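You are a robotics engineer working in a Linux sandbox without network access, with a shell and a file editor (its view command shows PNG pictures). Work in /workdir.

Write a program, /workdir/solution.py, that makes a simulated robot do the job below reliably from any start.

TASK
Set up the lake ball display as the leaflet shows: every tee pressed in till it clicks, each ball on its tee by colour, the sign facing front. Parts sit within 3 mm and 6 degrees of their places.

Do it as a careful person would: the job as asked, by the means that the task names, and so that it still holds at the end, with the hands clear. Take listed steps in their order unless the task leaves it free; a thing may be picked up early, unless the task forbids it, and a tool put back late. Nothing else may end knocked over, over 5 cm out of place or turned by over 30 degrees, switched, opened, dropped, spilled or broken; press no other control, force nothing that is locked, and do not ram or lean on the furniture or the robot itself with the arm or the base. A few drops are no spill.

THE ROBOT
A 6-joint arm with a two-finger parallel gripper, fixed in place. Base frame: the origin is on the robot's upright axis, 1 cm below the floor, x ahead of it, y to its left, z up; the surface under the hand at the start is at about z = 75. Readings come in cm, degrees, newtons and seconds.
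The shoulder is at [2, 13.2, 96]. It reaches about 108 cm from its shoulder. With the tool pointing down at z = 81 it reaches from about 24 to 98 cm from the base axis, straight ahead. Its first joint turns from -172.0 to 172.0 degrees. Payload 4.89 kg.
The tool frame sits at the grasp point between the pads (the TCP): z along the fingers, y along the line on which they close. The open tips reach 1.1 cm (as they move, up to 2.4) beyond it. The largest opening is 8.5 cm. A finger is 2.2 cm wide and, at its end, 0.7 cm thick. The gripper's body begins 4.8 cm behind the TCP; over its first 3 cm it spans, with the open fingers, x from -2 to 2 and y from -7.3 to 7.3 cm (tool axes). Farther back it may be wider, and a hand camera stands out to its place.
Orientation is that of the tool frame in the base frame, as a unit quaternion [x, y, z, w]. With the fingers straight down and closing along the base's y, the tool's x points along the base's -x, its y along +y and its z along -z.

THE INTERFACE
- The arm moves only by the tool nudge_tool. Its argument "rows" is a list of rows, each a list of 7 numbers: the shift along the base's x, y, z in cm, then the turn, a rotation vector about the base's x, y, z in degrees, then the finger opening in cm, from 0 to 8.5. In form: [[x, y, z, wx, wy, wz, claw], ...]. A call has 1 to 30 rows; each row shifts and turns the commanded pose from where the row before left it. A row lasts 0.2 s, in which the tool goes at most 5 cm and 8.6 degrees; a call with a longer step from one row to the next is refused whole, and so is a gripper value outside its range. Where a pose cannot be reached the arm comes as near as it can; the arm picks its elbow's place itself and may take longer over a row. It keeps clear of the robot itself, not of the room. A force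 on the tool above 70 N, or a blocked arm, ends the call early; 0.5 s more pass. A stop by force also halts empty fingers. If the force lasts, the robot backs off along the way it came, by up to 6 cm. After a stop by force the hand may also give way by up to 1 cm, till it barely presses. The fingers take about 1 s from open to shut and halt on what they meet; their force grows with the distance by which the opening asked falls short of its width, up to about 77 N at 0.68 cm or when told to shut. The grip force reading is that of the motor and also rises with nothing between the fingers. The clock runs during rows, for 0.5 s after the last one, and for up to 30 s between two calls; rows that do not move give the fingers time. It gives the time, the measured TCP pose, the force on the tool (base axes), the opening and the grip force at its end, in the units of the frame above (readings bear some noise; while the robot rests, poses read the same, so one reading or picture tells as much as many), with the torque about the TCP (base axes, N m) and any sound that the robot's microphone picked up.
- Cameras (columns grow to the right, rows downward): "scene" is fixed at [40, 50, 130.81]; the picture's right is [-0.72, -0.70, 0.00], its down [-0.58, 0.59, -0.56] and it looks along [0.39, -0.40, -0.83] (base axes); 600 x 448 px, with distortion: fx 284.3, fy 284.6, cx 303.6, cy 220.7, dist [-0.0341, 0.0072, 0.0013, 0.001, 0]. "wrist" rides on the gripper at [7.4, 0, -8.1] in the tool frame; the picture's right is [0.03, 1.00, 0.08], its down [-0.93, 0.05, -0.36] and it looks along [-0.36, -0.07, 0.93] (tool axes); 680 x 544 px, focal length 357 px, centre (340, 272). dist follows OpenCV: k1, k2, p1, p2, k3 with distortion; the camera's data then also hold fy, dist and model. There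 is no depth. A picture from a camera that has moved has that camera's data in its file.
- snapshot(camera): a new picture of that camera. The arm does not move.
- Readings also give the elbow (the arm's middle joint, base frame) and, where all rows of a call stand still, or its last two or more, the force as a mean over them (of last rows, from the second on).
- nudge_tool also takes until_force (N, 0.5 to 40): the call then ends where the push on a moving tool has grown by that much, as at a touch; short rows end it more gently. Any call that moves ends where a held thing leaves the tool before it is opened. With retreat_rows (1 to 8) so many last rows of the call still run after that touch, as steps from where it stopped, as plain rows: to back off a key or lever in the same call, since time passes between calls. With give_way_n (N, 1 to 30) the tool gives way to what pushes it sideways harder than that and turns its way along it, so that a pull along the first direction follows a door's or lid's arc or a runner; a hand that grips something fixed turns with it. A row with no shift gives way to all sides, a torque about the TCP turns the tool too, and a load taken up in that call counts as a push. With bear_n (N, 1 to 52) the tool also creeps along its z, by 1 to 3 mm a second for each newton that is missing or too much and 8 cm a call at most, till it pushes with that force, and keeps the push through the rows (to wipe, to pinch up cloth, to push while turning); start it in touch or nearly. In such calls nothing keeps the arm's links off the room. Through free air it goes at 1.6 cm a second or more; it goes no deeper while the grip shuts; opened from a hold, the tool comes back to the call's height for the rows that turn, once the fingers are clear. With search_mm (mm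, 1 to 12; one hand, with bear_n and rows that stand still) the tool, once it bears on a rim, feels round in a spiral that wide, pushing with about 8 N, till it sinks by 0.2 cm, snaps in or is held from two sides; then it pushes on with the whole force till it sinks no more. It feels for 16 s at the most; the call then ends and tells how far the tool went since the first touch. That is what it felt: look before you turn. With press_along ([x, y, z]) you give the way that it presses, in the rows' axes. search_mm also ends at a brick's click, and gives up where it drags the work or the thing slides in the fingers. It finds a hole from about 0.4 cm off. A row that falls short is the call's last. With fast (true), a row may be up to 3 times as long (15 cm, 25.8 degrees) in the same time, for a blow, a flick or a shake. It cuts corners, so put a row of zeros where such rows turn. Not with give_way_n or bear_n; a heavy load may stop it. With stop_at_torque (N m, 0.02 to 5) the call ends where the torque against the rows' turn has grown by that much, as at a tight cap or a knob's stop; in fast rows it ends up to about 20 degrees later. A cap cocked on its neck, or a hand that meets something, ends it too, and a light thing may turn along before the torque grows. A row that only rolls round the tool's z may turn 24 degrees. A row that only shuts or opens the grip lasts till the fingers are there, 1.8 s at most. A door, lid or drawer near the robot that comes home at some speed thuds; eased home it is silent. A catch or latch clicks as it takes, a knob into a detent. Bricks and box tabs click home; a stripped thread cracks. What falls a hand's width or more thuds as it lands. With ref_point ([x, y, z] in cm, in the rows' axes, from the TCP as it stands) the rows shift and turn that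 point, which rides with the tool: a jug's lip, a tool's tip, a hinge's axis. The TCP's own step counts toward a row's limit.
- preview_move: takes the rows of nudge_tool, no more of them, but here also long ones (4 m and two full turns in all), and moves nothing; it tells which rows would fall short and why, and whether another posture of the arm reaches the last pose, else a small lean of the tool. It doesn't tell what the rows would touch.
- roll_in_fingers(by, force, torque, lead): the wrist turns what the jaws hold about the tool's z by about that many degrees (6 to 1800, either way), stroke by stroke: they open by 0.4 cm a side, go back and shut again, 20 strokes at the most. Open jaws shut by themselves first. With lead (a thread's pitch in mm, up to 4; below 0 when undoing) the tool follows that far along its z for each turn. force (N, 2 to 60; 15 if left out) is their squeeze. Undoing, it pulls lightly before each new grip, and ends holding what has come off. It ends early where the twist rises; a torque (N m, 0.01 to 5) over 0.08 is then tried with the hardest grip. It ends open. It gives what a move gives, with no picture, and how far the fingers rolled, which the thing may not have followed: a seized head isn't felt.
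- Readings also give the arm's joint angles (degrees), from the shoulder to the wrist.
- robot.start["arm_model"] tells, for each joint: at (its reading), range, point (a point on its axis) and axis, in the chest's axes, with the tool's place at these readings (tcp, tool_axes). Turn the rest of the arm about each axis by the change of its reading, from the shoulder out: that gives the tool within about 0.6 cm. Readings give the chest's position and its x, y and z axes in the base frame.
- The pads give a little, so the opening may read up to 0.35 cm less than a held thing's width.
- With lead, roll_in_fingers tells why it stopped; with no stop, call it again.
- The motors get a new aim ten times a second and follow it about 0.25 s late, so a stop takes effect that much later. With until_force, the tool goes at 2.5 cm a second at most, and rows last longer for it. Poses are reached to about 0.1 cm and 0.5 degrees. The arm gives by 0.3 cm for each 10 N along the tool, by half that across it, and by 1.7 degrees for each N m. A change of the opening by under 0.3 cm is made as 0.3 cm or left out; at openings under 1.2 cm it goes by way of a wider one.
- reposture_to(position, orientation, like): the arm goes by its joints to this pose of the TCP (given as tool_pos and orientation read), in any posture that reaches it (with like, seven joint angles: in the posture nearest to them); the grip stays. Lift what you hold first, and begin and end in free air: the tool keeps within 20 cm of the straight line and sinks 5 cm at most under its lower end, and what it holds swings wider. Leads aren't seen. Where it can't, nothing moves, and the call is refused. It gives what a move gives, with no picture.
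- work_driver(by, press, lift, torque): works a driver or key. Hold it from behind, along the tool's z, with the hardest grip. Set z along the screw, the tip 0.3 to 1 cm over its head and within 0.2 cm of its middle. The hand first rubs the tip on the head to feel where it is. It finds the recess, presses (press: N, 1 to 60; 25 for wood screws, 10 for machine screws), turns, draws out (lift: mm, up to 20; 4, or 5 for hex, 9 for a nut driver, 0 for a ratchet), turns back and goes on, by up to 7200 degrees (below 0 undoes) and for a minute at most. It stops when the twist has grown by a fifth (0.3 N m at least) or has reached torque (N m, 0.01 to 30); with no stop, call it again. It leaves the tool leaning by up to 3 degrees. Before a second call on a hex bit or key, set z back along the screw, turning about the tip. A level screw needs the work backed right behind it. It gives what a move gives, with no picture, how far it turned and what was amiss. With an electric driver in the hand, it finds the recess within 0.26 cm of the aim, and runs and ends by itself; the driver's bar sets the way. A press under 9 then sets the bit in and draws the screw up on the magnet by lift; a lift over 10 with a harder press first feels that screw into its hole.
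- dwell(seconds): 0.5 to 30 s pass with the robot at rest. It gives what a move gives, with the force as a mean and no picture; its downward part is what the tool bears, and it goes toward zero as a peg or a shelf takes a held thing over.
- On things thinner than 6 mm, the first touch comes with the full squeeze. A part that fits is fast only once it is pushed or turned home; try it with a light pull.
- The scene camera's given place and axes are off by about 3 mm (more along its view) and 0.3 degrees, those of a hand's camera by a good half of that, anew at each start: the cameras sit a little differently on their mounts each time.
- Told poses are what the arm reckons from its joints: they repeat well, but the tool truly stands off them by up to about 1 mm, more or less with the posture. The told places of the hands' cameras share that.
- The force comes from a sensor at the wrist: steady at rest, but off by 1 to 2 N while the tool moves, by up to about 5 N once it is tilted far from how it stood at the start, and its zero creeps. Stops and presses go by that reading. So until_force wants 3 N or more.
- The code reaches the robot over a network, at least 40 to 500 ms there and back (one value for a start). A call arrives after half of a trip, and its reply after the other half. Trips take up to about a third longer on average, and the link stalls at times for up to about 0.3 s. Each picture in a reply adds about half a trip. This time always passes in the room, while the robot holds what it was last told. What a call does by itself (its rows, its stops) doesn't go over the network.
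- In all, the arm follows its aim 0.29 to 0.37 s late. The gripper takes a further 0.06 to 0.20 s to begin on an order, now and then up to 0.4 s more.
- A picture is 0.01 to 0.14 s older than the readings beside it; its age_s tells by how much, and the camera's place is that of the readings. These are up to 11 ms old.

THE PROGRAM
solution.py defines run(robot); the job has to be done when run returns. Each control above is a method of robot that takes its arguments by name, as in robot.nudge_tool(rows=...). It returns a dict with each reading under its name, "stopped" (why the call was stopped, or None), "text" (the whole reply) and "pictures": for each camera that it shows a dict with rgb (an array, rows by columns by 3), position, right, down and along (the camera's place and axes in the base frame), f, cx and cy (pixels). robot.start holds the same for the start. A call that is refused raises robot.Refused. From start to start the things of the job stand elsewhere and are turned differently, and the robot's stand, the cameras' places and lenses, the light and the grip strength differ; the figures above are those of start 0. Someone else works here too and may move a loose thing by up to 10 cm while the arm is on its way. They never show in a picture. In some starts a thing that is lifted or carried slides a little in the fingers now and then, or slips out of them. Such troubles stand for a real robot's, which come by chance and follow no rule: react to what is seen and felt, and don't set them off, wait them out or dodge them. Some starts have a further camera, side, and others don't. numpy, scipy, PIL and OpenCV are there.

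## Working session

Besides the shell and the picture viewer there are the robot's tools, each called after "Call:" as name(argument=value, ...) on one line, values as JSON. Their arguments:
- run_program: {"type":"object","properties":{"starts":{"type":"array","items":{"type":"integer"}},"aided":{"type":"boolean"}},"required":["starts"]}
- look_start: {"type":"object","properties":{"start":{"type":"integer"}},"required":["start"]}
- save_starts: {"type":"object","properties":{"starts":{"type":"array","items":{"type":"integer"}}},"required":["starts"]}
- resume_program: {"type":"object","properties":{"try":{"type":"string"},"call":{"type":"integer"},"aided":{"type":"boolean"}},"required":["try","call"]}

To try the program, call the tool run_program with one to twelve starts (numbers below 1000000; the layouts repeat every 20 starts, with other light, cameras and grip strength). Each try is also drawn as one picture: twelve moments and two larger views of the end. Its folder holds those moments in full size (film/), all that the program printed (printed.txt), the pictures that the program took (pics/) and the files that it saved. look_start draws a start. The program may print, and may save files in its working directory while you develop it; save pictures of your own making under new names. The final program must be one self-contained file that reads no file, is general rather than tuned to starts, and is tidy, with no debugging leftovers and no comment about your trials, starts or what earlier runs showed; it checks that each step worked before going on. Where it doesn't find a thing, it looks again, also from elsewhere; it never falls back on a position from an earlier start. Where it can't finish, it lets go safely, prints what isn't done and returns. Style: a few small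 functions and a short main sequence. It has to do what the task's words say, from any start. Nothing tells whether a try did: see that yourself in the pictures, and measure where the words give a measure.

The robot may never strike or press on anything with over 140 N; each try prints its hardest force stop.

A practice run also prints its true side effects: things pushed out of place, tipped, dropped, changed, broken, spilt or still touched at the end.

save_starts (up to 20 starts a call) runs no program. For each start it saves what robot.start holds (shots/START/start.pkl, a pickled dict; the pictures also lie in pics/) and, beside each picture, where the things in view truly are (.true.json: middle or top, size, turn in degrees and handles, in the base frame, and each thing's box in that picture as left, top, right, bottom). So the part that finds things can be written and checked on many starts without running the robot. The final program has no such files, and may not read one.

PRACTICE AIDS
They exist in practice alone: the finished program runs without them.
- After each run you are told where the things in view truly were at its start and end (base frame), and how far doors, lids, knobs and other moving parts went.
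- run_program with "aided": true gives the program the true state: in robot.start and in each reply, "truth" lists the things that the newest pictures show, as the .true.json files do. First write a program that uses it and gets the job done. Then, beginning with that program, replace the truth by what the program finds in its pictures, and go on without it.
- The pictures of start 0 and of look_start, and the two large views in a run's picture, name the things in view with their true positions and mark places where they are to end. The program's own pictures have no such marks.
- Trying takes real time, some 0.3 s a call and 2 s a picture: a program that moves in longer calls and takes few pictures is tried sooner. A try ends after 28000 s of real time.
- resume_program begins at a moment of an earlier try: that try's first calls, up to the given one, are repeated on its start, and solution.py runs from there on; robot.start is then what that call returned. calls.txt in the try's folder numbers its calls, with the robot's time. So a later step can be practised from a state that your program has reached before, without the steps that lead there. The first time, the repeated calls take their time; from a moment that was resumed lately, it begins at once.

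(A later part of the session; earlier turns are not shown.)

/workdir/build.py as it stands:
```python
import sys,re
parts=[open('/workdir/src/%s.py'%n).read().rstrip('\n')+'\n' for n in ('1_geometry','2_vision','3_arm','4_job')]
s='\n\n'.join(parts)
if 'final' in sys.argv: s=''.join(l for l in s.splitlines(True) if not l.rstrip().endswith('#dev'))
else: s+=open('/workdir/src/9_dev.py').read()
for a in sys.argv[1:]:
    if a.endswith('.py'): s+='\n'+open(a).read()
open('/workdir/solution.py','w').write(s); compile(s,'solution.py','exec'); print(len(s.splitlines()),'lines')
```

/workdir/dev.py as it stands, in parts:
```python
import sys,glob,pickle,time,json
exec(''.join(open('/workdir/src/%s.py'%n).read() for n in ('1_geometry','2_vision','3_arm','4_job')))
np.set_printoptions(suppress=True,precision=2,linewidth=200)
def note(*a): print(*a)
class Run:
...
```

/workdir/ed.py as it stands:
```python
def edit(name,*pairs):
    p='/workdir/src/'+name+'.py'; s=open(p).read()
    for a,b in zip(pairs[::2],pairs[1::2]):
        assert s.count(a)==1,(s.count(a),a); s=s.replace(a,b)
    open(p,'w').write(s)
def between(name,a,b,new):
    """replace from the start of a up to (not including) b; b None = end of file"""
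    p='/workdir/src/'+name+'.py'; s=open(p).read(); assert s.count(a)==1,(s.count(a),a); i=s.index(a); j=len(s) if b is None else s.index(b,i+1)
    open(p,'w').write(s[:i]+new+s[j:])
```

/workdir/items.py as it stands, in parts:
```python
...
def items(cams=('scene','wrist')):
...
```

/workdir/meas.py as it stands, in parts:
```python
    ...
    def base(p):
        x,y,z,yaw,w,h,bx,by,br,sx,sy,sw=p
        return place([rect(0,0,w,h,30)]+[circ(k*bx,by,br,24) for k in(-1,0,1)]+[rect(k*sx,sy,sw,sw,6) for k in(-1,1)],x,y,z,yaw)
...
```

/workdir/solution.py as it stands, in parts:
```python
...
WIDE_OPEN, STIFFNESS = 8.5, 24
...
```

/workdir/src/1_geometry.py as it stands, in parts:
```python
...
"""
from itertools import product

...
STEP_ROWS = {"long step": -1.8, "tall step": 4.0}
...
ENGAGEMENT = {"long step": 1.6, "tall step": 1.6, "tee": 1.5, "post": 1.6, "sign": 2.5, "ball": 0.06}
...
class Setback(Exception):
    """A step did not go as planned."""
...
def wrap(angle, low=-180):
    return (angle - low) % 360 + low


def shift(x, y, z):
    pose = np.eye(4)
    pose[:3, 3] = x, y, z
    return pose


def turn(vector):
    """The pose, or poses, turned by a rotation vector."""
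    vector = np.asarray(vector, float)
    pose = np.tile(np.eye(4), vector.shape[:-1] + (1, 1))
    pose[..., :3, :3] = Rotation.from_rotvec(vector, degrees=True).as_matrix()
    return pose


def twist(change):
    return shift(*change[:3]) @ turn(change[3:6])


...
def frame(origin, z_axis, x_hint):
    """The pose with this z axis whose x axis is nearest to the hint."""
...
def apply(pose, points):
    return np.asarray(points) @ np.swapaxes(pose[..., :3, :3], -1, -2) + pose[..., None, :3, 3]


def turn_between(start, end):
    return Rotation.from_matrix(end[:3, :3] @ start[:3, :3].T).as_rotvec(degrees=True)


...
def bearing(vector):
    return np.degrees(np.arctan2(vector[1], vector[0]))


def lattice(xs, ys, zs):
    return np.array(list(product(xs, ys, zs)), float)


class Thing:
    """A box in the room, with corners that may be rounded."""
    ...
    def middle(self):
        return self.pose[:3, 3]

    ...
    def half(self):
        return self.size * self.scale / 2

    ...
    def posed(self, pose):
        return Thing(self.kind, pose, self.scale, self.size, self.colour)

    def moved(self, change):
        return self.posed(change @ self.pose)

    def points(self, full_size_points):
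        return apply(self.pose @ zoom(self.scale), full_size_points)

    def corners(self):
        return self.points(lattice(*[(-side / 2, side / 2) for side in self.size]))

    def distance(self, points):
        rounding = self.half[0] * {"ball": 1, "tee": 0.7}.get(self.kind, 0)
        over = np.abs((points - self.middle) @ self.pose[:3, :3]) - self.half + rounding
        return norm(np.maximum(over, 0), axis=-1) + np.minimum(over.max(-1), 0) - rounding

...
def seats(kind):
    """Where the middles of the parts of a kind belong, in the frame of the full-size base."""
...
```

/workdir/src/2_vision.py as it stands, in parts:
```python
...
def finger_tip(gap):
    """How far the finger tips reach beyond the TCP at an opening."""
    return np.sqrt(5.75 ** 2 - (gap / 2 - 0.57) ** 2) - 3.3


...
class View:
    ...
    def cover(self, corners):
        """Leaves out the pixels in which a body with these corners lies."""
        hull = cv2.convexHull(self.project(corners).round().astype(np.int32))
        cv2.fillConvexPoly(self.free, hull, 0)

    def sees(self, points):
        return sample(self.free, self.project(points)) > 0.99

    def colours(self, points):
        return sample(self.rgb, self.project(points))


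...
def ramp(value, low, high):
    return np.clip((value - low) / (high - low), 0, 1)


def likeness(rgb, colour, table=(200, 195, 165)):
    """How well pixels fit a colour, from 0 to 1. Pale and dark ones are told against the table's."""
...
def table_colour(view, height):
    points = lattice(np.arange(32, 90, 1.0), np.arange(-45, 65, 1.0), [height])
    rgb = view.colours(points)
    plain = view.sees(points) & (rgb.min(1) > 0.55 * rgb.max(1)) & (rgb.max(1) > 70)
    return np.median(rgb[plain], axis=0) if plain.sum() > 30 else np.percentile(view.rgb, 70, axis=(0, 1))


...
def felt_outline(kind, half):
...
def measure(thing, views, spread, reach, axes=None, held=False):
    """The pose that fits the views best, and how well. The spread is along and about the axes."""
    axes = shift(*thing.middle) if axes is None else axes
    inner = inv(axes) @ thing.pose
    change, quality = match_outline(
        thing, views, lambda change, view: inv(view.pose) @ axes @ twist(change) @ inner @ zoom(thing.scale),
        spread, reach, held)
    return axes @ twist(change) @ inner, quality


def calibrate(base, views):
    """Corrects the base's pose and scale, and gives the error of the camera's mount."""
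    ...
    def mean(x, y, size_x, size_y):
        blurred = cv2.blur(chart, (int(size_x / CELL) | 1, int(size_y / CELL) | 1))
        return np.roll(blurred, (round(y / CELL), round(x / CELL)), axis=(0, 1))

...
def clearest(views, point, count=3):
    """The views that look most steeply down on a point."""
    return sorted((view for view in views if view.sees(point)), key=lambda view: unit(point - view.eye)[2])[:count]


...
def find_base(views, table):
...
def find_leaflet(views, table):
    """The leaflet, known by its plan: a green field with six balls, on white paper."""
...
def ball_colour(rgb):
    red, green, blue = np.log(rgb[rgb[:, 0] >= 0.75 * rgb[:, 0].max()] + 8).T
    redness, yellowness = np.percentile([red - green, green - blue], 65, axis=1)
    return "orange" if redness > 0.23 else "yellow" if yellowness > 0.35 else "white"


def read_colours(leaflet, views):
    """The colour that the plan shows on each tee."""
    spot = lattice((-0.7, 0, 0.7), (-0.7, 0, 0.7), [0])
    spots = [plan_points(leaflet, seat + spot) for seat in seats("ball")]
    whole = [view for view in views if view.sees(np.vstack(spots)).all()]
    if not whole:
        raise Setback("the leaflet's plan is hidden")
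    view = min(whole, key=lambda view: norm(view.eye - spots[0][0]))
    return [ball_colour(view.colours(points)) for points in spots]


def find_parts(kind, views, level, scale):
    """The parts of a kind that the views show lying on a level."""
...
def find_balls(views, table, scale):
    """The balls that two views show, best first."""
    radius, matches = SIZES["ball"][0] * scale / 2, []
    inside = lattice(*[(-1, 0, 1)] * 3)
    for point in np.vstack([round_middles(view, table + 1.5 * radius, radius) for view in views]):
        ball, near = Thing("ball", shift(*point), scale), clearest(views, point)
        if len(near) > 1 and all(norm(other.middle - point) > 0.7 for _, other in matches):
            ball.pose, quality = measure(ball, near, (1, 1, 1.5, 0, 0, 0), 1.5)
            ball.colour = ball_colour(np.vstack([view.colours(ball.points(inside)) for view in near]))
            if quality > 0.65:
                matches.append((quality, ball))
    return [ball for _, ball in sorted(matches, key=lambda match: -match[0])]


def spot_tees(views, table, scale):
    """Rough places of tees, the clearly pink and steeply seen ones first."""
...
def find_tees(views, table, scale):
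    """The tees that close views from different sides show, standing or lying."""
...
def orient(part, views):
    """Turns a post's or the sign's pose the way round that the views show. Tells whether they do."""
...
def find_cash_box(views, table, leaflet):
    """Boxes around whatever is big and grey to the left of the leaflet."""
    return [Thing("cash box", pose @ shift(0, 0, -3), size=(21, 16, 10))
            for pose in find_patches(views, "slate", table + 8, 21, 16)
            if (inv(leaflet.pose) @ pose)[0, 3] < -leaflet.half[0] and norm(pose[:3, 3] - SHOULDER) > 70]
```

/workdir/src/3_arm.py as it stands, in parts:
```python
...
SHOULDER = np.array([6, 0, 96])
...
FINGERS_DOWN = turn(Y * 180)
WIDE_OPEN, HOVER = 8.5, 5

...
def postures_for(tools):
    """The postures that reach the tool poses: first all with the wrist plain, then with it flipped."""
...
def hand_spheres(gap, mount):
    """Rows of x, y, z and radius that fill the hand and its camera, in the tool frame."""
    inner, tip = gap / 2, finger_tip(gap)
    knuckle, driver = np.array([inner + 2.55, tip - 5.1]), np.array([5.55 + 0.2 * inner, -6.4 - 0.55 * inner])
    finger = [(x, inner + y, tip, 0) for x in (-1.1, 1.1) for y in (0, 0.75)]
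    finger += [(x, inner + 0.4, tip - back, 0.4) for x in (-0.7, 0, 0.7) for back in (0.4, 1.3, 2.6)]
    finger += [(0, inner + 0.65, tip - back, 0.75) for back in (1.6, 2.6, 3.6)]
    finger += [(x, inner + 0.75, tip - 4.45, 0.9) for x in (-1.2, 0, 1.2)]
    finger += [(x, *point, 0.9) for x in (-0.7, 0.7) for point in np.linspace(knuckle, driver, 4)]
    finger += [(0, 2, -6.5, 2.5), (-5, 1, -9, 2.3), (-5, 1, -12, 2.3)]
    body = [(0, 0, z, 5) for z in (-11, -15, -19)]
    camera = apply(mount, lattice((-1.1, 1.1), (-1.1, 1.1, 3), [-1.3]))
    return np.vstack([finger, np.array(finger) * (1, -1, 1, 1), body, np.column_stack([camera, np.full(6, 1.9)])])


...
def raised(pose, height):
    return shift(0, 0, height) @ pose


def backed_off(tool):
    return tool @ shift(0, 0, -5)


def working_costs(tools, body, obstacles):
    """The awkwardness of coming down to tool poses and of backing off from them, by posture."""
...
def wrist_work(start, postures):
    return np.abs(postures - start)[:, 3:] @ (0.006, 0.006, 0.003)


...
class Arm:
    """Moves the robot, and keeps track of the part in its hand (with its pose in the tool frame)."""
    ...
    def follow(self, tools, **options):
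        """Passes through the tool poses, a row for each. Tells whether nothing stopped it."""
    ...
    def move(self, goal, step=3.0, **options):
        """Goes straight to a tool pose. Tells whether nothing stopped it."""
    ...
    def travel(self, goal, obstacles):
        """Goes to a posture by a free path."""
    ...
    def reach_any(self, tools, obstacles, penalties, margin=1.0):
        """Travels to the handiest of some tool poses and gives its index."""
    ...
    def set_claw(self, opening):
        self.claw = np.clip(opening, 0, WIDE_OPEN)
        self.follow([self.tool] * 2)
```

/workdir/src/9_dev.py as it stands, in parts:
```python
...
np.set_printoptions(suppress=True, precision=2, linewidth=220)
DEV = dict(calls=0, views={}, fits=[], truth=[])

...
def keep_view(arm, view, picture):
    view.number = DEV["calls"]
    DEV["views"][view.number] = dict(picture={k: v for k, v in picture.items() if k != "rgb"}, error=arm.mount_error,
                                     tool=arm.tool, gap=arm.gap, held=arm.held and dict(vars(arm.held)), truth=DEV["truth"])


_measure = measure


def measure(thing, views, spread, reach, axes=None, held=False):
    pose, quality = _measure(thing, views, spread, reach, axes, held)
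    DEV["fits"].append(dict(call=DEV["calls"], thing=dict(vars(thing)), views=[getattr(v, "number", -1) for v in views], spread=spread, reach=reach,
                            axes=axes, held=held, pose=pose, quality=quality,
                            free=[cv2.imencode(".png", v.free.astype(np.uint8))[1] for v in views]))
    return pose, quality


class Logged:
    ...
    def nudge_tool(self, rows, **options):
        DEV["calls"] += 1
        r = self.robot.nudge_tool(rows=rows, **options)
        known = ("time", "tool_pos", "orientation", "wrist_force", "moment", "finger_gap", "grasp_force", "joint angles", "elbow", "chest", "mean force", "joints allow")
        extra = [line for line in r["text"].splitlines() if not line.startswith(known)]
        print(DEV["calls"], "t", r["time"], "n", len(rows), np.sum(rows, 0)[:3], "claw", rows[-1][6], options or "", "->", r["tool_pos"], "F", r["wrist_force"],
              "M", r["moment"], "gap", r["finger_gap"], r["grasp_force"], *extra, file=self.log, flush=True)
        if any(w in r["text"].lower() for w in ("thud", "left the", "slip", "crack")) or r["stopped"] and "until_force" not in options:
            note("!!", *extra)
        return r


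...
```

```bash
cd /workdir && cat > src/4_job.py <<'E'
# ---------------------------------------------------------------- looking over the table

# A place is a kind of part and the number of its seat. These are in the leaflet's order.
PLACES = [(kind, index) for kind in ("long step", "tall step", "tee", "post", "sign", "ball")
          for index in range(len(seats(kind)))]
KIT_COLOURS = ["orange"] + 3 * ["white"] + 2 * ["yellow"]
# Reach, bearing and tilt of the tool for the pictures that cover the work area.
SURVEY = [(45, 58, 10), (45, 15, 10), (45, -30, 10), (68, -22, 0), (68, 10, 0), (68, 40, 0)]


class Bench:
    """What is known about the table and the things on it."""

    def __init__(self):
        self.table = 75.0
        self.base = self.leaflet = self.colours = None
        self.fixtures, self.loose, self.fitted, self.faults = [], [], [], []
        self.swerves = cycle((0, 7, -7, 14, -14))

    def seated(self, place):
        """The part as it sits in its place."""
        kind, index = place
        return Thing(kind, self.base.pose @ shift(*seats(kind)[index] * self.base.scale), self.base.scale,
                     colour=self.colours[index] if kind == "ball" else None)

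    def missing(self):
        return [place for place in PLACES if place not in self.fitted]

    def display(self):
        return [self.seated(place) for place in self.fitted]

    def obstacles(self, but=None):
        things = [Thing("table", shift(60, 0, self.table - 20), size=(200, 300, 40)),
                  Thing("stand", shift(2, 0, 70), size=(38, 58, 26)), self.base]
        return [thing for thing in things + self.fixtures + self.display() + self.loose if thing not in (None, but)]

    def unhidden(self, view):
        """The view without the pixels that the fitted parts take up."""
        view = deepcopy(view)
        for part in self.display():
            view.cover(part.corners())
        return view

    def lay_flat(self, part):
        """Sets a lying part exactly on the table or the base, if it is about that high."""
        for level in (self.table, self.table + 2 * self.base.half[2]):
            height = level + part.half[2 if part.kind in STEP_ROWS else 0]
            if abs(part.middle[2] - height) < 0.65 and part.kind != "sign" and part.kind != "ball":
                part.middle[2] = height


def overview(arm, bench):
    """Views of the whole work area, from other places each time."""
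    arm.claw, swerve, views = WIDE_OPEN, next(bench.swerves), []
    for reach, angle, tilt in SURVEY:
        tool = shift(*SHOULDER) @ turn(Z * (angle + swerve)) @ shift(reach, 0, 24) @ turn(Y * tilt) @ FINGERS_DOWN
        arm.travel(postures_for(tool[None])[0], bench.obstacles())
        views.append(arm.view())
    return views


def look_around(arm, bench, point, distance, count, lean=38):
    """Views of a point from different sides."""
    sides, shares = np.array(list(product(range(0, 360, 15), (1, 0.5)))).T
    cameras = (shift(*point) @ turn(np.outer(sides, Z)) @ turn(np.outer(180 + lean * shares, Y))
               @ turn(Z * -90) @ shift(0, 0, -distance))
    penalties, views = 12 * (1 - shares), []
    for _ in range(count):
        side = sides[arm.reach_any(cameras @ inv(arm.mount), bench.obstacles(), penalties)]
        penalties = penalties + 24 * ramp(abs(wrap(sides - side)), 90, 0)
        views.append(arm.view())
    return views


def keep_out(leaflet):
    """The leaflet, and the room's sides behind it and beyond the table's end."""
    level = shift(*leaflet.middle) @ turn(Z * bearing(leaflet.pose[:3, 0]))
    return [Thing("card", leaflet.pose @ shift(0, 0, -4), size=(44, 32, 10)),
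            Thing("wall", level @ shift(0, 40, 0), size=(300, 40, 200)),
            Thing("wall", level @ shift(92, 0, 0), size=(40, 300, 200))]


def take_stock(bench, views):
    """Lists the loose parts that the views show."""
    for view in views:
        view.cover(bench.leaflet.corners())
    bench.fixtures, bench.loose = keep_out(bench.leaflet), []
    known = views, bench.table, bench.base.scale
    flat = [part for kind in ("sign", "long step", "tall step", "post") for part in find_parts(kind, *known)]
    for part in flat + find_balls(*known) + spot_tees(*known):
        within_reach = norm((part.middle - SHOULDER)[:2]) < 100
        if within_reach and all(thing.distance(part.middle) > 0.45 for thing in bench.obstacles()):
            bench.lay_flat(part)
            bench.loose.append(part)
    bench.fixtures += find_cash_box(views, bench.table, bench.leaflet)
    note("stock", "".join(p.colour[0].upper() if p.colour else p.kind[:2] + " " for p in bench.loose))  #dev
    keep_bench(bench)  #dev


def get_bearings(arm, bench, _attempt):
    """Finds the base, reads the leaflet and lists the parts."""
    views = overview(arm, bench)
    bench.base = find_base(views, bench.table)
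    bench.table = bench.base.middle[2] - bench.base.half[2]
    bench.leaflet = find_leaflet(views, bench.table)
    bench.fixtures = keep_out(bench.leaflet)
    bench.colours = read_colours(bench.leaflet, views)
    if sorted(bench.colours) != KIT_COLOURS:
        raise Setback("the leaflet's colours do not show clearly")
    close = look_around(arm, bench, bench.base.middle, 29, 3, 45) + look_around(arm, bench, bench.base.middle, 25, 1, 5)
    error = calibrate(bench.base, close + clearest(views, bench.base.middle, 2))
    bench.table = bench.base.middle[2] - bench.base.half[2]
    arm.mount_error = arm.mount_error @ error
    for view in views:
        view.pose = view.pose @ error
    note("base", bench.base.middle, bearing(bench.base.pose[:3, 0]), "size", bench.base.scale * 26, "table", bench.table, "".join(c[0] for c in bench.colours))  #dev
    take_stock(bench, views)


def track_base(bench, views):
    """Follows small shifts of the base. Tells False if it is missing from views that should show it."""
    views = [bench.unhidden(view) for view in views]
    pose, quality = measure(bench.base, views, (0.5, 0.5, 0.02, 0, 0, 2), 0.8)
    edges = bench.base.points(felt_outline("base", bench.base.size / 2)[:, 0])
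    note("track", quality, (pose - bench.base.pose)[:3, 3], turn_between(bench.base.pose, pose)[2], sum(view.sees(edges).sum() for view in views))  #dev
    if sum(view.sees(edges).sum() for view in views) < 30:
        return True
    if quality > 0.5:
        bench.base.pose = pose
    return quality > 0.5


def look_again(arm, bench):
    views = overview(arm, bench)
    if not track_base(bench, clearest(views, bench.base.middle)):
        pose = find_base(views, bench.table).pose
        bench.base.pose = raised(pose, bench.base.middle[2] - pose[2, 3])
    if not track_base(bench, look_around(arm, bench, bench.base.middle, 34, 2)):
        raise Setback("the base does not show clearly")
    take_stock(bench, views)


def measure_lying(part, views):
    """Measures a post or the sign as lying flat or, if that fits clearly better, aslant."""
    part.pose, quality = measure(part, views, (1, 1, 0.3 * (part.kind == "sign"), 0, 0, 8), 1)
    aslant = part.pose
    for reach in (1, 0.5, 0.2):
        aslant, better = measure(part.posed(aslant), views, (1, 1, 1, 6, 6, 6), reach)
    note("lying", quality, better, (aslant - part.pose)[:3, 3], turn_between(part.pose, aslant))  #dev
    if quality < 0.8 and better > quality + 0.2:
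        part.pose, quality = aslant, better
    return quality > 0.55 and orient(part, views)


def examine(arm, bench, part):
    """Measures a loose part from close by, or strikes it off the list if it is not there."""
    views = look_around(arm, bench, part.middle, 22, 2)
    if part.kind == "tee":
        found = [tee for tee in find_tees(views, bench.table, part.scale)
                 if all(thing.distance(tee.middle) > 0 for thing in bench.display())]
        for tee in found:
            if abs(tee.pose[2, 2]) < 0.15:
                tee.pose = frame(tee.middle, tee.pose[:3, 2] * (1, 1, 0), Z)
                bench.lay_flat(tee)
    else:
        found = [part] if measure_lying(part, views) else []
    for thing in found:
        thing.close_views = views
    note("examined", part.kind, len(found), found[0].middle if found else "", [round(float(t.pose[2, 2]), 3) for t in found])  #dev
    bench.loose = found + [other for other in bench.loose if other is not part and not any(
        other.kind == thing.kind and thing.distance(other.middle) < 1.5 for thing in found)]


def locate(arm, bench, wanted):
    """A loose part like the wanted one."""
    while parts := [part for part in bench.loose if (part.kind, part.colour) == (wanted.kind, wanted.colour)]:
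        part = parts[0]
        if part.close_views or part.kind in ("ball", *STEP_ROWS):
            return part
        try:
            examine(arm, bench, part)
        except Setback:
            note("SETBACK examine", part.kind, part.middle)  #dev
            bench.loose.remove(part)
    raise Setback("it is not to be seen")


# ---------------------------------------------------------------- picking up

# For each kind, the least turn about its upright that leaves it as it was.
SYMMETRY = {"long step": 180, "tall step": 180, "tee": 15, "post": 180, "sign": 360, "ball": 15}
SPARE_OPENING, SQUEEZE = 1.5, 0.8


def grips(part):
    """Tool poses in the part's frame that grip it, each with a cost for being less sure."""
    top = part.half[2]
    sides = turn(np.outer(np.arange(0, 360, 90 if part.kind == "post" else SYMMETRY[part.kind]), Z))
    # A hold is the place (x, z) of the middle of the pads' ends, the tool's tilt and a cost.
    if part.kind == "tee":
        holds = [(0, top - 0.8, 0, 0), (0, top - 0.2, 0, 3), (0, top - 0.4, 20, 4)]
        holds += [(x, top - 0.3, tilt, 7 * x) for x in (1.1, 1.25) for tilt in (35, 45, 55)]
    elif part.kind == "post":
        holds = [(1.0, z, tilt, 0.2 * abs(z) + 0.03 * abs(tilt - 45))
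                 for z in (-1.5, 0, 1.5, 3) for tilt in (30, 45, 60, 75, 90)]
    elif part.kind == "sign":
        sides = turn(np.outer((90, -90), X))
        holds = [(x, out + 0.5 * abs(np.sin(np.radians(2 * tilt))), tilt, 0.2 * abs(x) + 0.02 * abs(tilt) + 6 * out)
                 for x in (-3, -2, -1, 0, 1, 2, 3) for out in (0.1, 0.5, 0.93) for tilt in range(-60, 61, 15)]
    elif part.kind == "ball":
        holds = [(0, 0, tilt, 0.05 * tilt) for tilt in (0, 15, 30, 45)]
    else:
        holds = [(0, top - depth, tilt, 0.05 * tilt + 4 * (0.5 - depth)) for depth in (0.5, 0.1) for tilt in (0, 15, 30)]
    ends = [FINGERS_DOWN @ turn(Z * roll) @ shift(0, 0, 1.1 - finger_tip(part.grip_width)) for roll in (0, 180)]
    poses, costs = zip(*[(side @ shift(x, 0, z) @ turn(Y * tilt) @ end, cost)
                         for side, (x, z, tilt, cost), end in product(sides, holds, ends)])
    return np.array(poses), np.array(costs)


def alike_poses(thing):
    return thing.pose @ turn(np.outer(np.arange(0, 360, SYMMETRY[thing.kind]), Z))


def jaw_sweep(arm, part):
    """The hand's spheres, both shut on a part and opened around it."""
    return np.vstack([hand_spheres(part.grip_width + spare, arm.mount) for spare in (0, SPARE_OPENING)])


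def wood_risk(bench, part, tools):
    """For each tool pose, how likely the opened finger tips come down on a wooden holder."""
    sides = (part.grip_width + SPARE_OPENING) / 2 + np.array([-0.3, 0.3, 0.9])
    tips = apply(tools, lattice((-1.3, -0.6, 0, 0.6, 1.3), [*sides, *-sides], [finger_tip(part.grip_width)]))
    wood = [likeness(view.colours(tips), "wood", table_colour(view, bench.table)) for view in part.close_views]
    return (np.mean(wood or [0], axis=0) * (tips[..., 2] < bench.table + 1.7)).max(1)


def best_placing(arm, bench, seat, grip, start):
    """The cost of the handiest way to put a gripped part in its seat, and the posture for it."""
    tools = alike_poses(seat) @ grip
    postures = postures_for(tools)
    costs = working_costs(tools, jaw_sweep(arm, seat), bench.obstacles()) + wrist_work(start, postures)
    return costs.min(), postures[costs.argmin()]


def choose_grip(arm, bench, part, seat, attempt):
    """The grip and posture that suit both the part as it lies and its seat. Later attempts vary it."""
    poses, costs = grips(part)
    tools = part.pose @ poses
    costs = costs + 12 * wood_risk(bench, part, tools) + np.random.default_rng(attempt).uniform(0, attempt, len(costs))
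    postures = postures_for(tools)
    costs = (np.tile(costs, 2) + working_costs(tools, jaw_sweep(arm, part), bench.obstacles(but=part))
             + wrist_work(arm.posture, postures))
    best, best_cost = None, np.inf
    for tried, index in enumerate(np.argsort(costs)):
        if costs[index] + 0.2 * tried >= best_cost:
            break
        grip = poses[index % len(poses)]
        cost = costs[index] + best_placing(arm, bench, seat, grip, postures[index])[0]
        if cost < best_cost:
            best, best_cost = (grip, postures[index]), cost
    if best is None:
        keep_bench(bench)  #dev
        raise Setback("there is no room to grip it")
    note("grip", part.kind, best_cost, best[0][:3, 3], best[0][:3, 2], best[1])  #dev
    return best


def let_go(arm, part):
    arm.held = None
    arm.set_claw(part.grip_width + SPARE_OPENING)
    arm.move(backed_off(arm.tool), step=1.3)


def shut_on(arm, part, tool):
    """Brings the opened fingers to a tool pose and grips the part there."""
    if not arm.move(tool, step=0.35, until_force=6) and norm((arm.tool - tool)[:3, 3]) > 0.25:
        let_go(arm, part)
        raise Setback("the fingers met something")
    arm.set_claw(part.grip_width - SQUEEZE)
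    note("gap", arm.gap, part.grip_width, arm.reading["wrist_force"], arm.reading["grasp_force"])  #dev
    if abs(arm.gap + 0.05 - part.grip_width) > 0.35:
        let_go(arm, part)
        raise Setback("the grip missed it")


def pick(arm, bench, seat, attempt):
    part = locate(arm, bench, seat)
    grip, posture = choose_grip(arm, bench, part, seat, attempt)
    arm.travel(posture + (0, 0, HOVER, 0, 0, 0), bench.obstacles())
    arm.set_claw(part.grip_width + SPARE_OPENING)
    spread = 1, 1, 0.1 * (part.kind == "ball"), 0, 0, 8 * (SYMMETRY[part.kind] > 90)
    pose, quality = measure(part, [arm.view()], spread, 0.8)
    note("relook", quality, (pose - part.pose)[:3, 3], turn_between(part.pose, pose)[2])  #dev
    if quality < 0.55:
        raise Setback("it is no longer where it was")
    part.pose = pose
    shut_on(arm, part, part.pose @ grip)
    arm.held, arm.taken_at = part.moved(inv(arm.tool)), arm.posture
    arm.held.middle[1] = 0  # the jaws have centred it
    bench.loose.remove(part)
    arm.move(raised(arm.tool, HOVER), step=1)


def put_back(arm, bench):
    """Sets the held part down, if possible where it was taken from."""
    with suppress(Setback):
        arm.travel(arm.taken_at + (0, 0, HOVER, 0, 0, 0), bench.obstacles())
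    if part := arm.held:
        arm.move(raised(arm.tool, bench.table - arm.tool[2, 3]), step=0.25, until_force=4)
        let_go(arm, part)


# ---------------------------------------------------------------- fitting

def check_hold(arm, view):
    """Corrects the held part's pose if the view shows that it has slid in the fingers."""
    part = arm.held.moved(arm.tool)
    tilt = {"ball": 0, "tee": 0.1}.get(part.kind, 0.7)
    fits = [measure(part.moved(shift(*slide * arm.tool[:3, 2])), [view], (0.08, 0.05, 0.25, tilt, 2 * tilt, tilt),
                    0.3, arm.tool, held=True) for slide in (0, -0.5, 0.5)]
    pose, quality = max(fits, key=lambda fit: fit[1] - 0.15 * norm((fit[0] - part.pose)[:3, 3]))
    note("in hand", quality, (inv(arm.tool) @ pose - arm.held.pose)[:3, 3], turn_between(arm.held.pose, inv(arm.tool) @ pose), np.abs(part.posed(pose).corners() - part.corners()).max())  #dev
    if quality > 0.55 and np.abs(part.posed(pose).corners() - part.corners()).max() > 0.28:
        arm.held.pose = inv(arm.tool) @ pose


def line_up(arm, bench, place):
    """Brings the held part over its place, and gives the tool pose at which it is home."""
    hover = ENGAGEMENT[place[0]] + 2
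    for _ in range(4):
        cost, posture = best_placing(arm, bench, bench.seated(place), inv(arm.held.pose), arm.posture)
        if cost < np.inf:
            arm.travel(posture + (0, 0, hover, 0, 0, 0), bench.obstacles())
        view = arm.view()
        check_hold(arm, view)
        if not track_base(bench, [view]):
            raise Setback("the base is no longer where it was")
        homes = alike_poses(bench.seated(place)) @ inv(arm.held.pose)
        home = min(homes, key=lambda home: norm(turn_between(arm.tool, home)))
        if norm((raised(home, hover) - arm.tool)[:3, 3]) < 1:
            return home
    raise Setback("it could not be lined up")


def trial_aims(seat, home):
    """Tool poses around the reckoned one, the likeliest first."""
    closing = home[:3, 1]
    offsets = 0.16 * lattice(range(-2, 3), range(-5, 6), [0])
    for across, along, _ in sorted(offsets, key=lambda offset: np.hypot(1.4 * offset[0], offset[1])):
        if seat.kind == "sign":
            yield seat.pose @ twist((0, along, 0, 0, 0, 7 * across)) @ inv(seat.pose) @ home
        else:
            yield shift(*across * closing + along * np.cross(closing, Z)) @ home


def feel_in(arm, seat, home):
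    """Lowers the held part gently; where it meets the rim, lifts it and tries a little aside."""
    rim = ENGAGEMENT[seat.kind] * seat.scale
    arm.move(raised(home, rim + 0.8), step=0.3, until_force=6)
    for aim in trial_aims(seat, home):
        arm.follow([raised(aim, (arm.tool - home)[2, 3])])
        if arm.move(raised(aim, -0.8), step=0.13, until_force=4 if seat.kind == "ball" else 7):
            raise Setback("there is nothing under it")
        height = (arm.tool - home)[2, 3]
        note("touch", (arm.tool - home)[:3, 3], arm.reading["wrist_force"])  #dev
        if height < 0.8:
            if height > 0.25 and seat.kind != "ball":
                arm.move(raised(arm.tool, -1.2), step=0.1, until_force=12)
            return
        arm.move(raised(arm.tool, max(rim - height, 0) + 0.5))
    raise Setback("it does not go in")


def sits_right(bench, place, views):
    seat = bench.seated(place)
    fits = [measure(seat, [view], (0.3, 0.3, 0.1, 0, 0, 0), 0.4) for view in views]
    note("check", place, [(round(float(q), 2), (p - seat.pose)[:3, 3]) for p, q in fits])  #dev
    return any(quality > 0.45 and norm((pose - seat.pose)[:3, 3]) < 0.45 for pose, quality in fits)


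def confirm(arm, bench, place, views):
    """Makes sure, by these views or further ones, that a part sits in its place."""
    if not sits_right(bench, place, views):
        views = look_around(arm, bench, bench.seated(place).middle, 30, 3)
        if not track_base(bench, views):
            raise Setback("the base is no longer where it was")
        if not sits_right(bench, place, views):
            bench.fitted.remove(place)
            raise Setback("it is not in its place")


def press_home(arm, bench, tee):
    """Presses on a tee with the shut finger tips, harder step by step, till it clicks."""
    arm.set_claw(0)
    tools = alike_poses(tee) @ shift(0, 0, tee.half[2] + finger_tip(0)) @ FINGERS_DOWN
    tool = tools[arm.reach_any(raised(tools, 1.2), bench.obstacles(), np.zeros(len(tools)), margin=0)]
    unloaded = arm.reading["wrist_force"][2]
    if not arm.move(raised(tool, -0.8), step=0.15, until_force=5):
        for force in (16, 30, 42, 51, 57, 59):
            if not arm.clicked:
                arm.move(raised(arm.tool, (arm.reading["wrist_force"][2] - unloaded - force) / STIFFNESS), step=0.15)
    note("pressed", arm.clicked, (arm.tool - tool)[:3, 3], arm.reading["wrist_force"])  #dev
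    arm.move(raised(arm.tool, HOVER), step=1)


def centre_sign(arm, bench, tool):
    """Slides the sign, last held at this tool pose, till it is midway between the posts."""
    for _ in range(4):
        view, offsets = arm.view(), []
        for seat in map(bench.seated, [("sign", 0), ("post", 0), ("post", 1)]):
            pose, quality = measure(seat, [view], (0.4, 0.05, 0.1, 0, 0, 0), 0.6, seat.pose)
            offsets.append((inv(seat.pose) @ pose)[0, 3] * (quality > 0.5))
            note("centre", quality, (inv(seat.pose) @ pose)[:3, 3])  #dev
        error = offsets[0] - np.mean(offsets[1:]).clip(-0.15, 0.15)
        if abs(error) < 0.16:
            return
        sign = bench.seated(("sign", 0))
        shut_on(arm, sign, tool)
        tool = shift(*-error * sign.pose[:3, 0]) @ tool
        arm.follow([raised(arm.tool, 0.3), raised(tool, 0.3), tool])
        let_go(arm, sign)
    bench.faults.append("the sign is not centred")


def fit(arm, bench, attempt, place):
    """Fetches the part for a place, puts it in and checks it."""
    kind, index = place
    if attempt:
        look_again(arm, bench)
    if place not in bench.fitted:
        pick(arm, bench, bench.seated(place), attempt)
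        home, arm.clicked = line_up(arm, bench, place), False
        feel_in(arm, bench.seated(place), home)
        bench.fitted.append(place)
        home = arm.tool
        let_go(arm, arm.held)
        if kind == "sign":
            centre_sign(arm, bench, home)
    for _ in range(3):
        confirm(arm, bench, place, [arm.view()])
        if kind == "tee" and not arm.clicked:
            press_home(arm, bench, bench.seated(place))
        if kind != "tee" or arm.clicked:
            return
    bench.faults.append(f"tee {index + 1} did not click")


def inspect(arm, bench, _attempt):
    """Looks the finished display over, and strikes off what no longer sits in its place."""
    views = look_around(arm, bench, bench.base.middle + 6 * Z, 36, 2)
    if not track_base(bench, views):
        look_again(arm, bench)
    for place in PLACES[PLACES.index(("sign", 0)):]:
        with suppress(Setback):
            confirm(arm, bench, place, views)
    if bench.missing():
        look_again(arm, bench)


# ---------------------------------------------------------------- the job

def persist(step, arm, bench, *details):
    """Repeats a step, each time with an empty hand, till it works."""
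    for attempt in range(6):
        try:
            return step(arm, bench, attempt, *details)
        except Setback as setback:
            note("SETBACK", step.__name__, *details, setback)  #dev
            reason = setback
        if arm.held:
            with suppress(Setback):
                put_back(arm, bench)
    raise reason


def run(robot):
    arm, bench = Arm(robot), Bench()
    try:
        persist(get_bearings, arm, bench)
        for _ in range(3):
            for place in bench.missing():
                persist(fit, arm, bench, place)
            persist(inspect, arm, bench)
            if not bench.missing():
                break
    except Setback as setback:
        bench.faults.append(f"stopped because {setback}")
    undone = [f"{kind} {index + 1} is not in place" for kind, index in bench.missing()] + bench.faults
    print("Not done: " + "; ".join(undone) if undone else "The display is set up.")
E
cat > e.py <<'E'
from ed import *
edit('1_geometry',"from itertools import product","from contextlib import suppress\nfrom copy import deepcopy\nfrom itertools import cycle, product")
edit('3_arm',"WIDE_OPEN, HOVER = 8.5, 5","WIDE_OPEN, HOVER, STIFFNESS = 8.5, 5, 28")
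edit('2_vision','''    return axes @ twist(change) @ inner, quality
''','''    found = thing.posed(axes @ twist(change) @ inner)
    if thing.colour and colour_of(found, views) != thing.colour:
        quality = 0
    return found.pose, quality
''','''def read_colours(''','''def colour_of(ball, views):
    inside = ball.points(lattice(*[(-1, 0, 1)] * 3))
    return ball_colour(np.vstack([view.colours(inside) for view in views]))


def read_colours(''','''    inside = lattice(*[(-1, 0, 1)] * 3)
    for point''','''    for point''','''ball_colour(np.vstack([view.colours(ball.points(inside)) for view in near]))''','colour_of(ball, near)')
edit('9_dev','''_measure = measure
''','''def plain(thing):
    return {k: v for k, v in vars(thing).items() if k != "close_views"} | dict(pose=thing.pose.copy())


def keep_route(start, goal, body, obstacles):
    DEV["routes"].append((DEV["calls"], start, goal, body, [plain(t) for t in obstacles]))


def keep_bench(bench):
    DEV["benches"].append(dict(call=DEV["calls"], table=bench.table, base=plain(bench.base), leaflet=plain(bench.leaflet), fitted=list(bench.fitted),
                               fixtures=[plain(t) for t in bench.fixtures], loose=[plain(t) for t in bench.loose]))


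_measure = measure
''','fits=[], truth=[])','fits=[], truth=[], routes=[], benches=[])','dict(vars(arm.held))','plain(arm.held)','thing=dict(vars(thing))','thing=plain(thing)',
'''or r["stopped"] and''','''or "out of reach" in r["text"] or "stops so far" in r["text"] and r["stopped"] or r["stopped"] and''')
E
python e.py; sed -i 's/^def note(\*a): print(\*a)/def note(*a): print(*a)\ndef keep_bench(b): pass\ndef keep_route(*a): pass/' dev.py; python build.py
cat > th.py <<'E'
from dev import *
import dev
NAME={'sign':'price sign','post':'sign post','tee':'castle tee','ball':'sample ball','long step':'long step','tall step':'tall step'}
rows={}; out=[]
dev.note=lambda *a: out.append(a)
class A: pass
for d in sorted(sum((glob.glob('runs/%s_*'%a) for a in sys.argv[1:]),[])):
    r=Run(d[5:])
    for n in r.numbers:
        if not r.dev['views'][n]['held']: continue
        v=r.view(n); a=A(); a.tool=T=v.tool; a.held=v.held; k=v.held.kind; prior=T@v.held.pose
        check_hold(a,v); _,q,dp,dr,mx=out[-1]
        c=[np.array(t['centre']) for t in v.truth if t['name']==NAME[k] and norm(t['centre']-prior[:3,3])<2]
        rows.setdefault(k,[]).append((d[9:],n,q,(c[0]-prior[:3,3])@T[:3,:3] if c else np.full(3,np.nan),dp,dr,round(mx,2)))
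for k,R in rows.items():
    A=np.array([x[3] for x in R]);B=np.array([x[4] for x in R]);C=np.array([x[5] for x in R])
    print(k,len(R),'true-prior',np.nanmedian(A,0),np.nanstd(A,0),'meas-prior',np.median(B,0),B.std(0),'rot',np.median(C,0),C.std(0))
    for x in R:
        if norm(x[3])>.27 or x[6]>.25 or x[2]<.55: print('   ',x[0],x[1],round(x[2],2),*x[3:])
E
python th.py 011
```

```text
1521 lines
long step 12 true-prior [ 0.03 -0.   -0.08] [0.04 0.05 0.09] meas-prior [-0.03  0.   -0.01] [0.03 0.04 0.1 ] rot [ 0.01 -0.31 -0.06] [0.19 0.12 0.12]
    start13 50 0.85 [ 0.03 -0.04  0.17] [-0.    0.03  0.28] [-0.31 -0.44 -0.13] 0.36
tee 60 true-prior [0.01 0.   0.05] [0.06 0.05 0.05] meas-prior [-0.02  0.01  0.07] [0.04 0.05 0.06] rot [-0.02 -0.02  0.  ] [0.03 0.04 0.01]
    start5 62 0.54 [nan nan nan] [0.   0.05 0.07] [-0.02 -0.02  0.  ] 0.07
post 20 true-prior [ 0.02 -0.01  0.01] [0.07 0.04 0.16] meas-prior [-0.01 -0.   -0.02] [0.05 0.04 0.1 ] rot [-0.01  0.05 -0.05] [0.1  0.45 0.2 ]
    start2 184 0.85 [0.12 0.02 0.14] [-0.04 -0.07  0.27] [ 0.09 -0.49  0.39] 0.29
    start8 176 0.81 [-0.09 -0.01  0.67] [-0.07  0.01 -0.04] [ 0.2  -0.41 -0.23] 0.09
sign 8 true-prior [-0.06  0.01  0.02] [0.1  0.04 0.22] meas-prior [-0.08 -0.    0.13] [0.08 0.03 0.23] rot [ 0.04 -0.09 -0.14] [0.14 0.21 0.2 ]
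    start8 197 0.89 [-0.3   0.01  0.61] [-0.26  0.    0.74] [ 0.18 -0.52 -0.33] 0.87
ball 46 true-prior [-0.    0.01  0.02] [0.06 0.04 0.12] meas-prior [-0.04 -0.01  0.03] [0.04 0.03 0.14] rot [ 0.  0. -0.] [0. 0. 0.]
    start1 270 0 [-0.01  0.02  0.08] [-0.03 -0.   -0.39] [ 0.  0. -0.] 0.39
    start4 233 0 [ 0.06 -0.06 -0.01] [ 0.01 -0.01  0.04] [-0. -0.  0.] 0.04
    start6 211 0.27 [ 0.03  0.08 -0.08] [-0.03 -0.   -0.02] [ 0. -0. -0.] 0.03
    start7 220 0 [-0.09  0.04  0.2 ] [0. 0. 0.] [ 0.  0. -0.] 0.0
    start8 253 0.77 [-0.06  0.02 -0.22] [-0.01  0.01 -0.33] [-0. -0. -0.] 0.33
    start9 245 0.75 [-0.06  0.01 -0.64] [-0.08 -0.02 -0.56] [ 0. -0.  0.] 0.56
tall step 11 true-prior [ 0.08  0.04 -0.13] [0.08 0.05 0.05] meas-prior [ 0.   -0.01 -0.01] [0.06 0.03 0.04] rot [-0.02 -0.4  -0.  ] [0.07 0.2  0.13]
    start3 43 0.81 [ 0.23  0.04 -0.14] [ 0.11 -0.03 -0.02] [-0.02 -0.4   0.28] 0.14
```

Call:
run_program(starts=[1,7,111,13], aided=true)

```text
start 1: the program ran to its end; ended at 688 s after 312 calls; force stops 0; side effects: none; picture: runs/017_start1/film.png
truly, at the start (base frame, cm): display base middle [47.5, 12.1, 75.8], turned -4.0 degrees; long step middle [59.6, -14.7, 75.0], turned -139.0 degrees; tall step middle [28.8, -11.6, 76.0], turned -127.0 degrees; sample ball middle [55.0, 47.2, 76.7], turned -101.0 degrees; sample ball middle [60.2, 39.5, 76.7], turned -76.0 degrees; sample ball middle [52.6, 34.2, 76.7], turned -51.0 degrees; sample ball middle [53.8, 40.7, 76.7], turned -26.0 degrees; sample ball middle [59.0, 33.0, 76.7], turned -1.0 degrees; sample ball middle [61.5, 45.9, 76.7], turned 24.0 degrees; sign post middle [51.6, -27.4, 74.7], turned -76.0 degrees; sign post middle [48.5, -34.2, 74.7], turned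 -83.0 degrees; price sign middle [41.2, -13.1, 75.3], turned -73.0 degrees; castle tee middle [39.2, 44.3, 76.3], turned -135.0 degrees; castle tee middle [36.3, 41.4, 76.3], turned 140.0 degrees; castle tee middle [33.4, 38.5, 76.3], turned -135.0 degrees; castle tee middle [42.2, 41.2, 76.3], turned 115.0 degrees
truly, at the end (base frame, cm): display base middle [47.5, 12.1, 75.8], turned -4.0 degrees; long step middle [47.4, 10.4, 77.3], turned 176.0 degrees; tall step middle [47.8, 16.1, 78.4], turned 176.0 degrees; sample ball middle [54.7, 4.3, 80.7], turned -135.0 degrees; sample ball middle [46.9, 4.8, 80.7], turned -111.0 degrees; sample ball middle [39.1, 5.4, 80.7], turned -158.0 degrees; sample ball middle [51.3, 10.1, 82.9], turned -2.0 degrees; sample ball middle [43.5, 10.6, 82.9], turned -95.0 degrees; sample ball middle [47.8, 16.1, 85.0], turned 170.0 degrees; sign post middle [56.3, 20.0, 82.1], turned -4.0 degrees; sign post middle [39.7, 21.1, 82.1], turned -4.0 degrees; price sign middle [48.1, 20.5, 90.0], turned -4.0 degrees; castle tee middle [39.1, 5.4, 76.7], turned 175.0 degrees; castle tee middle [43.5, 10.6, 78.8], turned 106.0 degrees; castle tee middle [47.8, 16.1, 81.0], turned -169.0 degrees; castle tee middle [54.7, 4.3, 76.7], turned 142.0 degrees
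The display is set up.

start 7: the program ran to its end; ended at 725 s after 343 calls; force stops 0; side effects: none; picture: runs/017_start7/film.png
truly, at the start (base frame, cm): display base middle [52.1, 19.0, 76.6], turned 99.0 degrees; long step middle [57.2, -6.1, 75.8], turned -13.0 degrees; tall step middle [31.3, 15.3, 76.9], turned 131.0 degrees; sample ball middle [42.8, 50.0, 77.5], turned -50.0 degrees; sample ball middle [51.8, 49.0, 77.5], turned -25.0 degrees; sample ball middle [51.2, 39.9, 77.5], turned 0.0 degrees; sample ball middle [47.0, 45.0, 77.5], turned 25.0 degrees; sample ball middle [56.0, 43.9, 77.5], turned 50.0 degrees; sample ball middle [47.5, 54.0, 77.5], turned 75.0 degrees; sign post middle [63.9, -16.1, 75.6], turned -53.0 degrees; sign post middle [48.3, -21.6, 75.6], turned -38.0 degrees; price sign middle [35.4, -3.8, 76.4], turned 99.0 degrees; castle tee middle [24.1, 49.5, 77.1], turned -54.0 degrees; castle tee middle [26.5, 46.4, 77.1], turned -53.0 degrees; castle tee middle [28.8, 43.3, 77.1], turned -112.0 degrees; castle tee middle [27.4, 51.9, 77.1], turned -53.0 degrees
truly, at the end (base frame, cm): display base middle [52.2, 19.0, 76.6], turned 100.0 degrees; long step middle [53.8, 19.3, 78.1], turned 100.0 degrees; tall step middle [48.5, 18.4, 79.1], turned 100.0 degrees; sample ball middle [59.0, 20.2, 81.3], turned -71.0 degrees; sample ball middle [57.8, 27.5, 81.3], turned -30.0 degrees; sample ball middle [60.2, 12.9, 81.3], turned 85.0 degrees; sample ball middle [54.4, 15.6, 83.3], turned -25.0 degrees; sample ball middle [53.2, 22.9, 83.3], turned -81.0 degrees; sample ball middle [48.5, 18.4, 85.4], turned -6.0 degrees; sign post middle [43.0, 25.4, 82.6], turned -80.0 degrees; sign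 post middle [45.6, 9.9, 82.6], turned -80.0 degrees; price sign middle [44.3, 17.8, 90.1], turned 100.0 degrees; castle tee middle [57.8, 27.5, 77.5], turned -90.0 degrees; castle tee middle [60.2, 12.9, 77.5], turned 166.0 degrees; castle tee middle [54.4, 15.6, 79.5], turned -105.0 degrees; castle tee middle [48.5, 18.4, 81.5], turned -95.0 degrees
The display is set up.

start 111: the program ran to its end; ended at 567 s after 272 calls; force stops 0; side effects: none; picture: runs/017_start111/film.png
truly, at the start (base frame, cm): display base middle [63.5, 8.7, 76.3], turned -144.0 degrees; long step middle [72.9, -18.9, 75.5], turned -88.0 degrees; tall step middle [62.9, -22.6, 76.6], turned 101.0 degrees; sample ball middle [67.9, 42.5, 77.3], turned -75.0 degrees; sample ball middle [76.0, 37.9, 77.3], turned -50.0 degrees; sample ball middle [71.4, 29.8, 77.3], turned -25.0 degrees; sample ball middle [69.7, 36.2, 77.3], turned 0.0 degrees; sample ball middle [77.8, 31.5, 77.3], turned 25.0 degrees; sample ball middle [74.3, 44.3, 77.3], turned 50.0 degrees; sign post middle [73.4, -35.7, 75.2], turned -110.0 degrees; sign post middle [67.1, -42.1, 75.2], turned -116.0 degrees; price sign middle [52.2, -21.6, 75.9], turned -106.0 degrees; castle tee middle [54.4, 35.4, 76.8], turned 164.0 degrees; castle tee middle [48.6, 38.0, 75.0], turned 178.0 degrees; castle tee middle [54.3, 27.2, 76.8], turned -91.0 degrees; castle tee middle [58.7, 35.3, 76.8], turned -97.0 degrees
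truly, at the end (base frame, cm): display base middle [63.6, 8.7, 76.3], turned -144.0 degrees; long step middle [62.5, 10.2, 77.9], turned -144.0 degrees; tall step middle [65.8, 5.6, 78.9], turned 36.0 degrees; sample ball middle [67.9, 42.5, 77.3], turned -75.0 degrees; sample ball middle [76.0, 37.9, 77.3], turned -50.0 degrees; sample ball middle [71.4, 29.8, 77.3], turned -25.0 degrees; sample ball middle [69.7, 36.2, 77.3], turned 0.0 degrees; sample ball middle [77.8, 31.5, 77.3], turned 25.0 degrees; sample ball middle [74.3, 44.3, 77.3], turned 50.0 degrees; sign post middle [73.4, -35.7, 75.2], turned -110.0 degrees; sign post middle [67.1, -42.1, 75.2], turned -116.0 degrees; price sign middle [52.2, -21.6, 75.9], turned -106.0 degrees; castle tee middle [65.7, 12.5, 79.4], turned 139.0 degrees; castle tee middle [48.6, 38.0, 75.0], turned 178.0 degrees; castle tee middle [59.3, 14.7, 77.2], turned -102.0 degrees; castle tee middle [65.8, 5.6, 81.5], turned -125.0 degrees
Not done: tee 6 is not in place; post 1 is not in place; post 2 is not in place; sign 1 is not in place; ball 1 is not in place; ball 2 is not in place; ball 3 is not in place; ball 4 is not in place; ball 5 is not in place; ball 6 is not in place; stopped because there is no room to grip it

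start 13: the program ran to its end; ended at 801 s after 399 calls; force stops 0; side effects: none; picture: runs/017_start13/film.png
truly, at the start (base frame, cm): display base middle [61.3, 19.8, 75.1], turned 176.0 degrees; long step middle [76.3, -30.0, 74.2], turned 156.0 degrees; tall step middle [67.0, -4.0, 75.3], turned 109.0 degrees; sample ball middle [61.4, 56.2, 76.0], turned -94.0 degrees; sample ball middle [67.6, 49.5, 76.0], turned -68.0 degrees; sample ball middle [60.8, 43.3, 76.0], turned -42.0 degrees; sample ball middle [61.1, 49.8, 76.0], turned -18.0 degrees; sample ball middle [67.3, 43.0, 76.0], turned 8.0 degrees; sample ball middle [67.9, 55.9, 76.0], turned 32.0 degrees; sign post middle [66.8, -11.2, 74.0], turned -72.0 degrees; sign post middle [74.8, -16.6, 74.0], turned -97.0 degrees; price sign middle [53.6, -9.7, 74.6], turned -70.0 degrees; castle tee middle [44.8, 52.4, 73.8], turned 149.0 degrees; castle tee middle [40.7, 42.5, 75.5], turned -172.0 degrees; castle tee middle [41.0, 38.5, 75.5], turned 96.0 degrees; castle tee middle [44.5, 46.8, 75.5], turned 2.0 degrees
truly, at the end (base frame, cm): display base middle [61.3, 19.8, 75.1], turned 176.0 degrees; long step middle [61.4, 21.5, 76.5], turned 176.0 degrees; tall step middle [61.1, 16.0, 77.6], turned 177.0 degrees; sample ball middle [61.8, 26.9, 79.9], turned -113.0 degrees; sample ball middle [54.2, 27.4, 79.9], turned -73.0 degrees; sample ball middle [69.4, 26.4, 79.9], turned -120.0 degrees; sample ball middle [57.6, 21.8, 81.9], turned -113.0 degrees; sample ball middle [65.2, 21.3, 81.9], turned -86.0 degrees; sample ball middle [61.1, 16.0, 84.0], turned -7.0 degrees; sign post middle [68.9, 11.1, 81.2], turned -3.0 degrees; sign post middle [52.7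, 12.1, 81.2], turned 176.0 degrees; price sign middle [61.0, 11.7, 88.9], turned 176.0 degrees; castle tee middle [54.2, 27.4, 75.9], turned -88.0 degrees; castle tee middle [57.6, 21.8, 78.0], turned 47.0 degrees; sign rest middle [53.1, -9.8, 73.8], turned -98.0 degrees; tee block middle [42.7, 42.7, 74.2], turned -85.0 degrees
truly, parts that move: cash box lid turns from 0 (shut) to 105 (open) degrees: -0 at the start, -0 to -0 on the way, -0 at the end
The display is set up.
```

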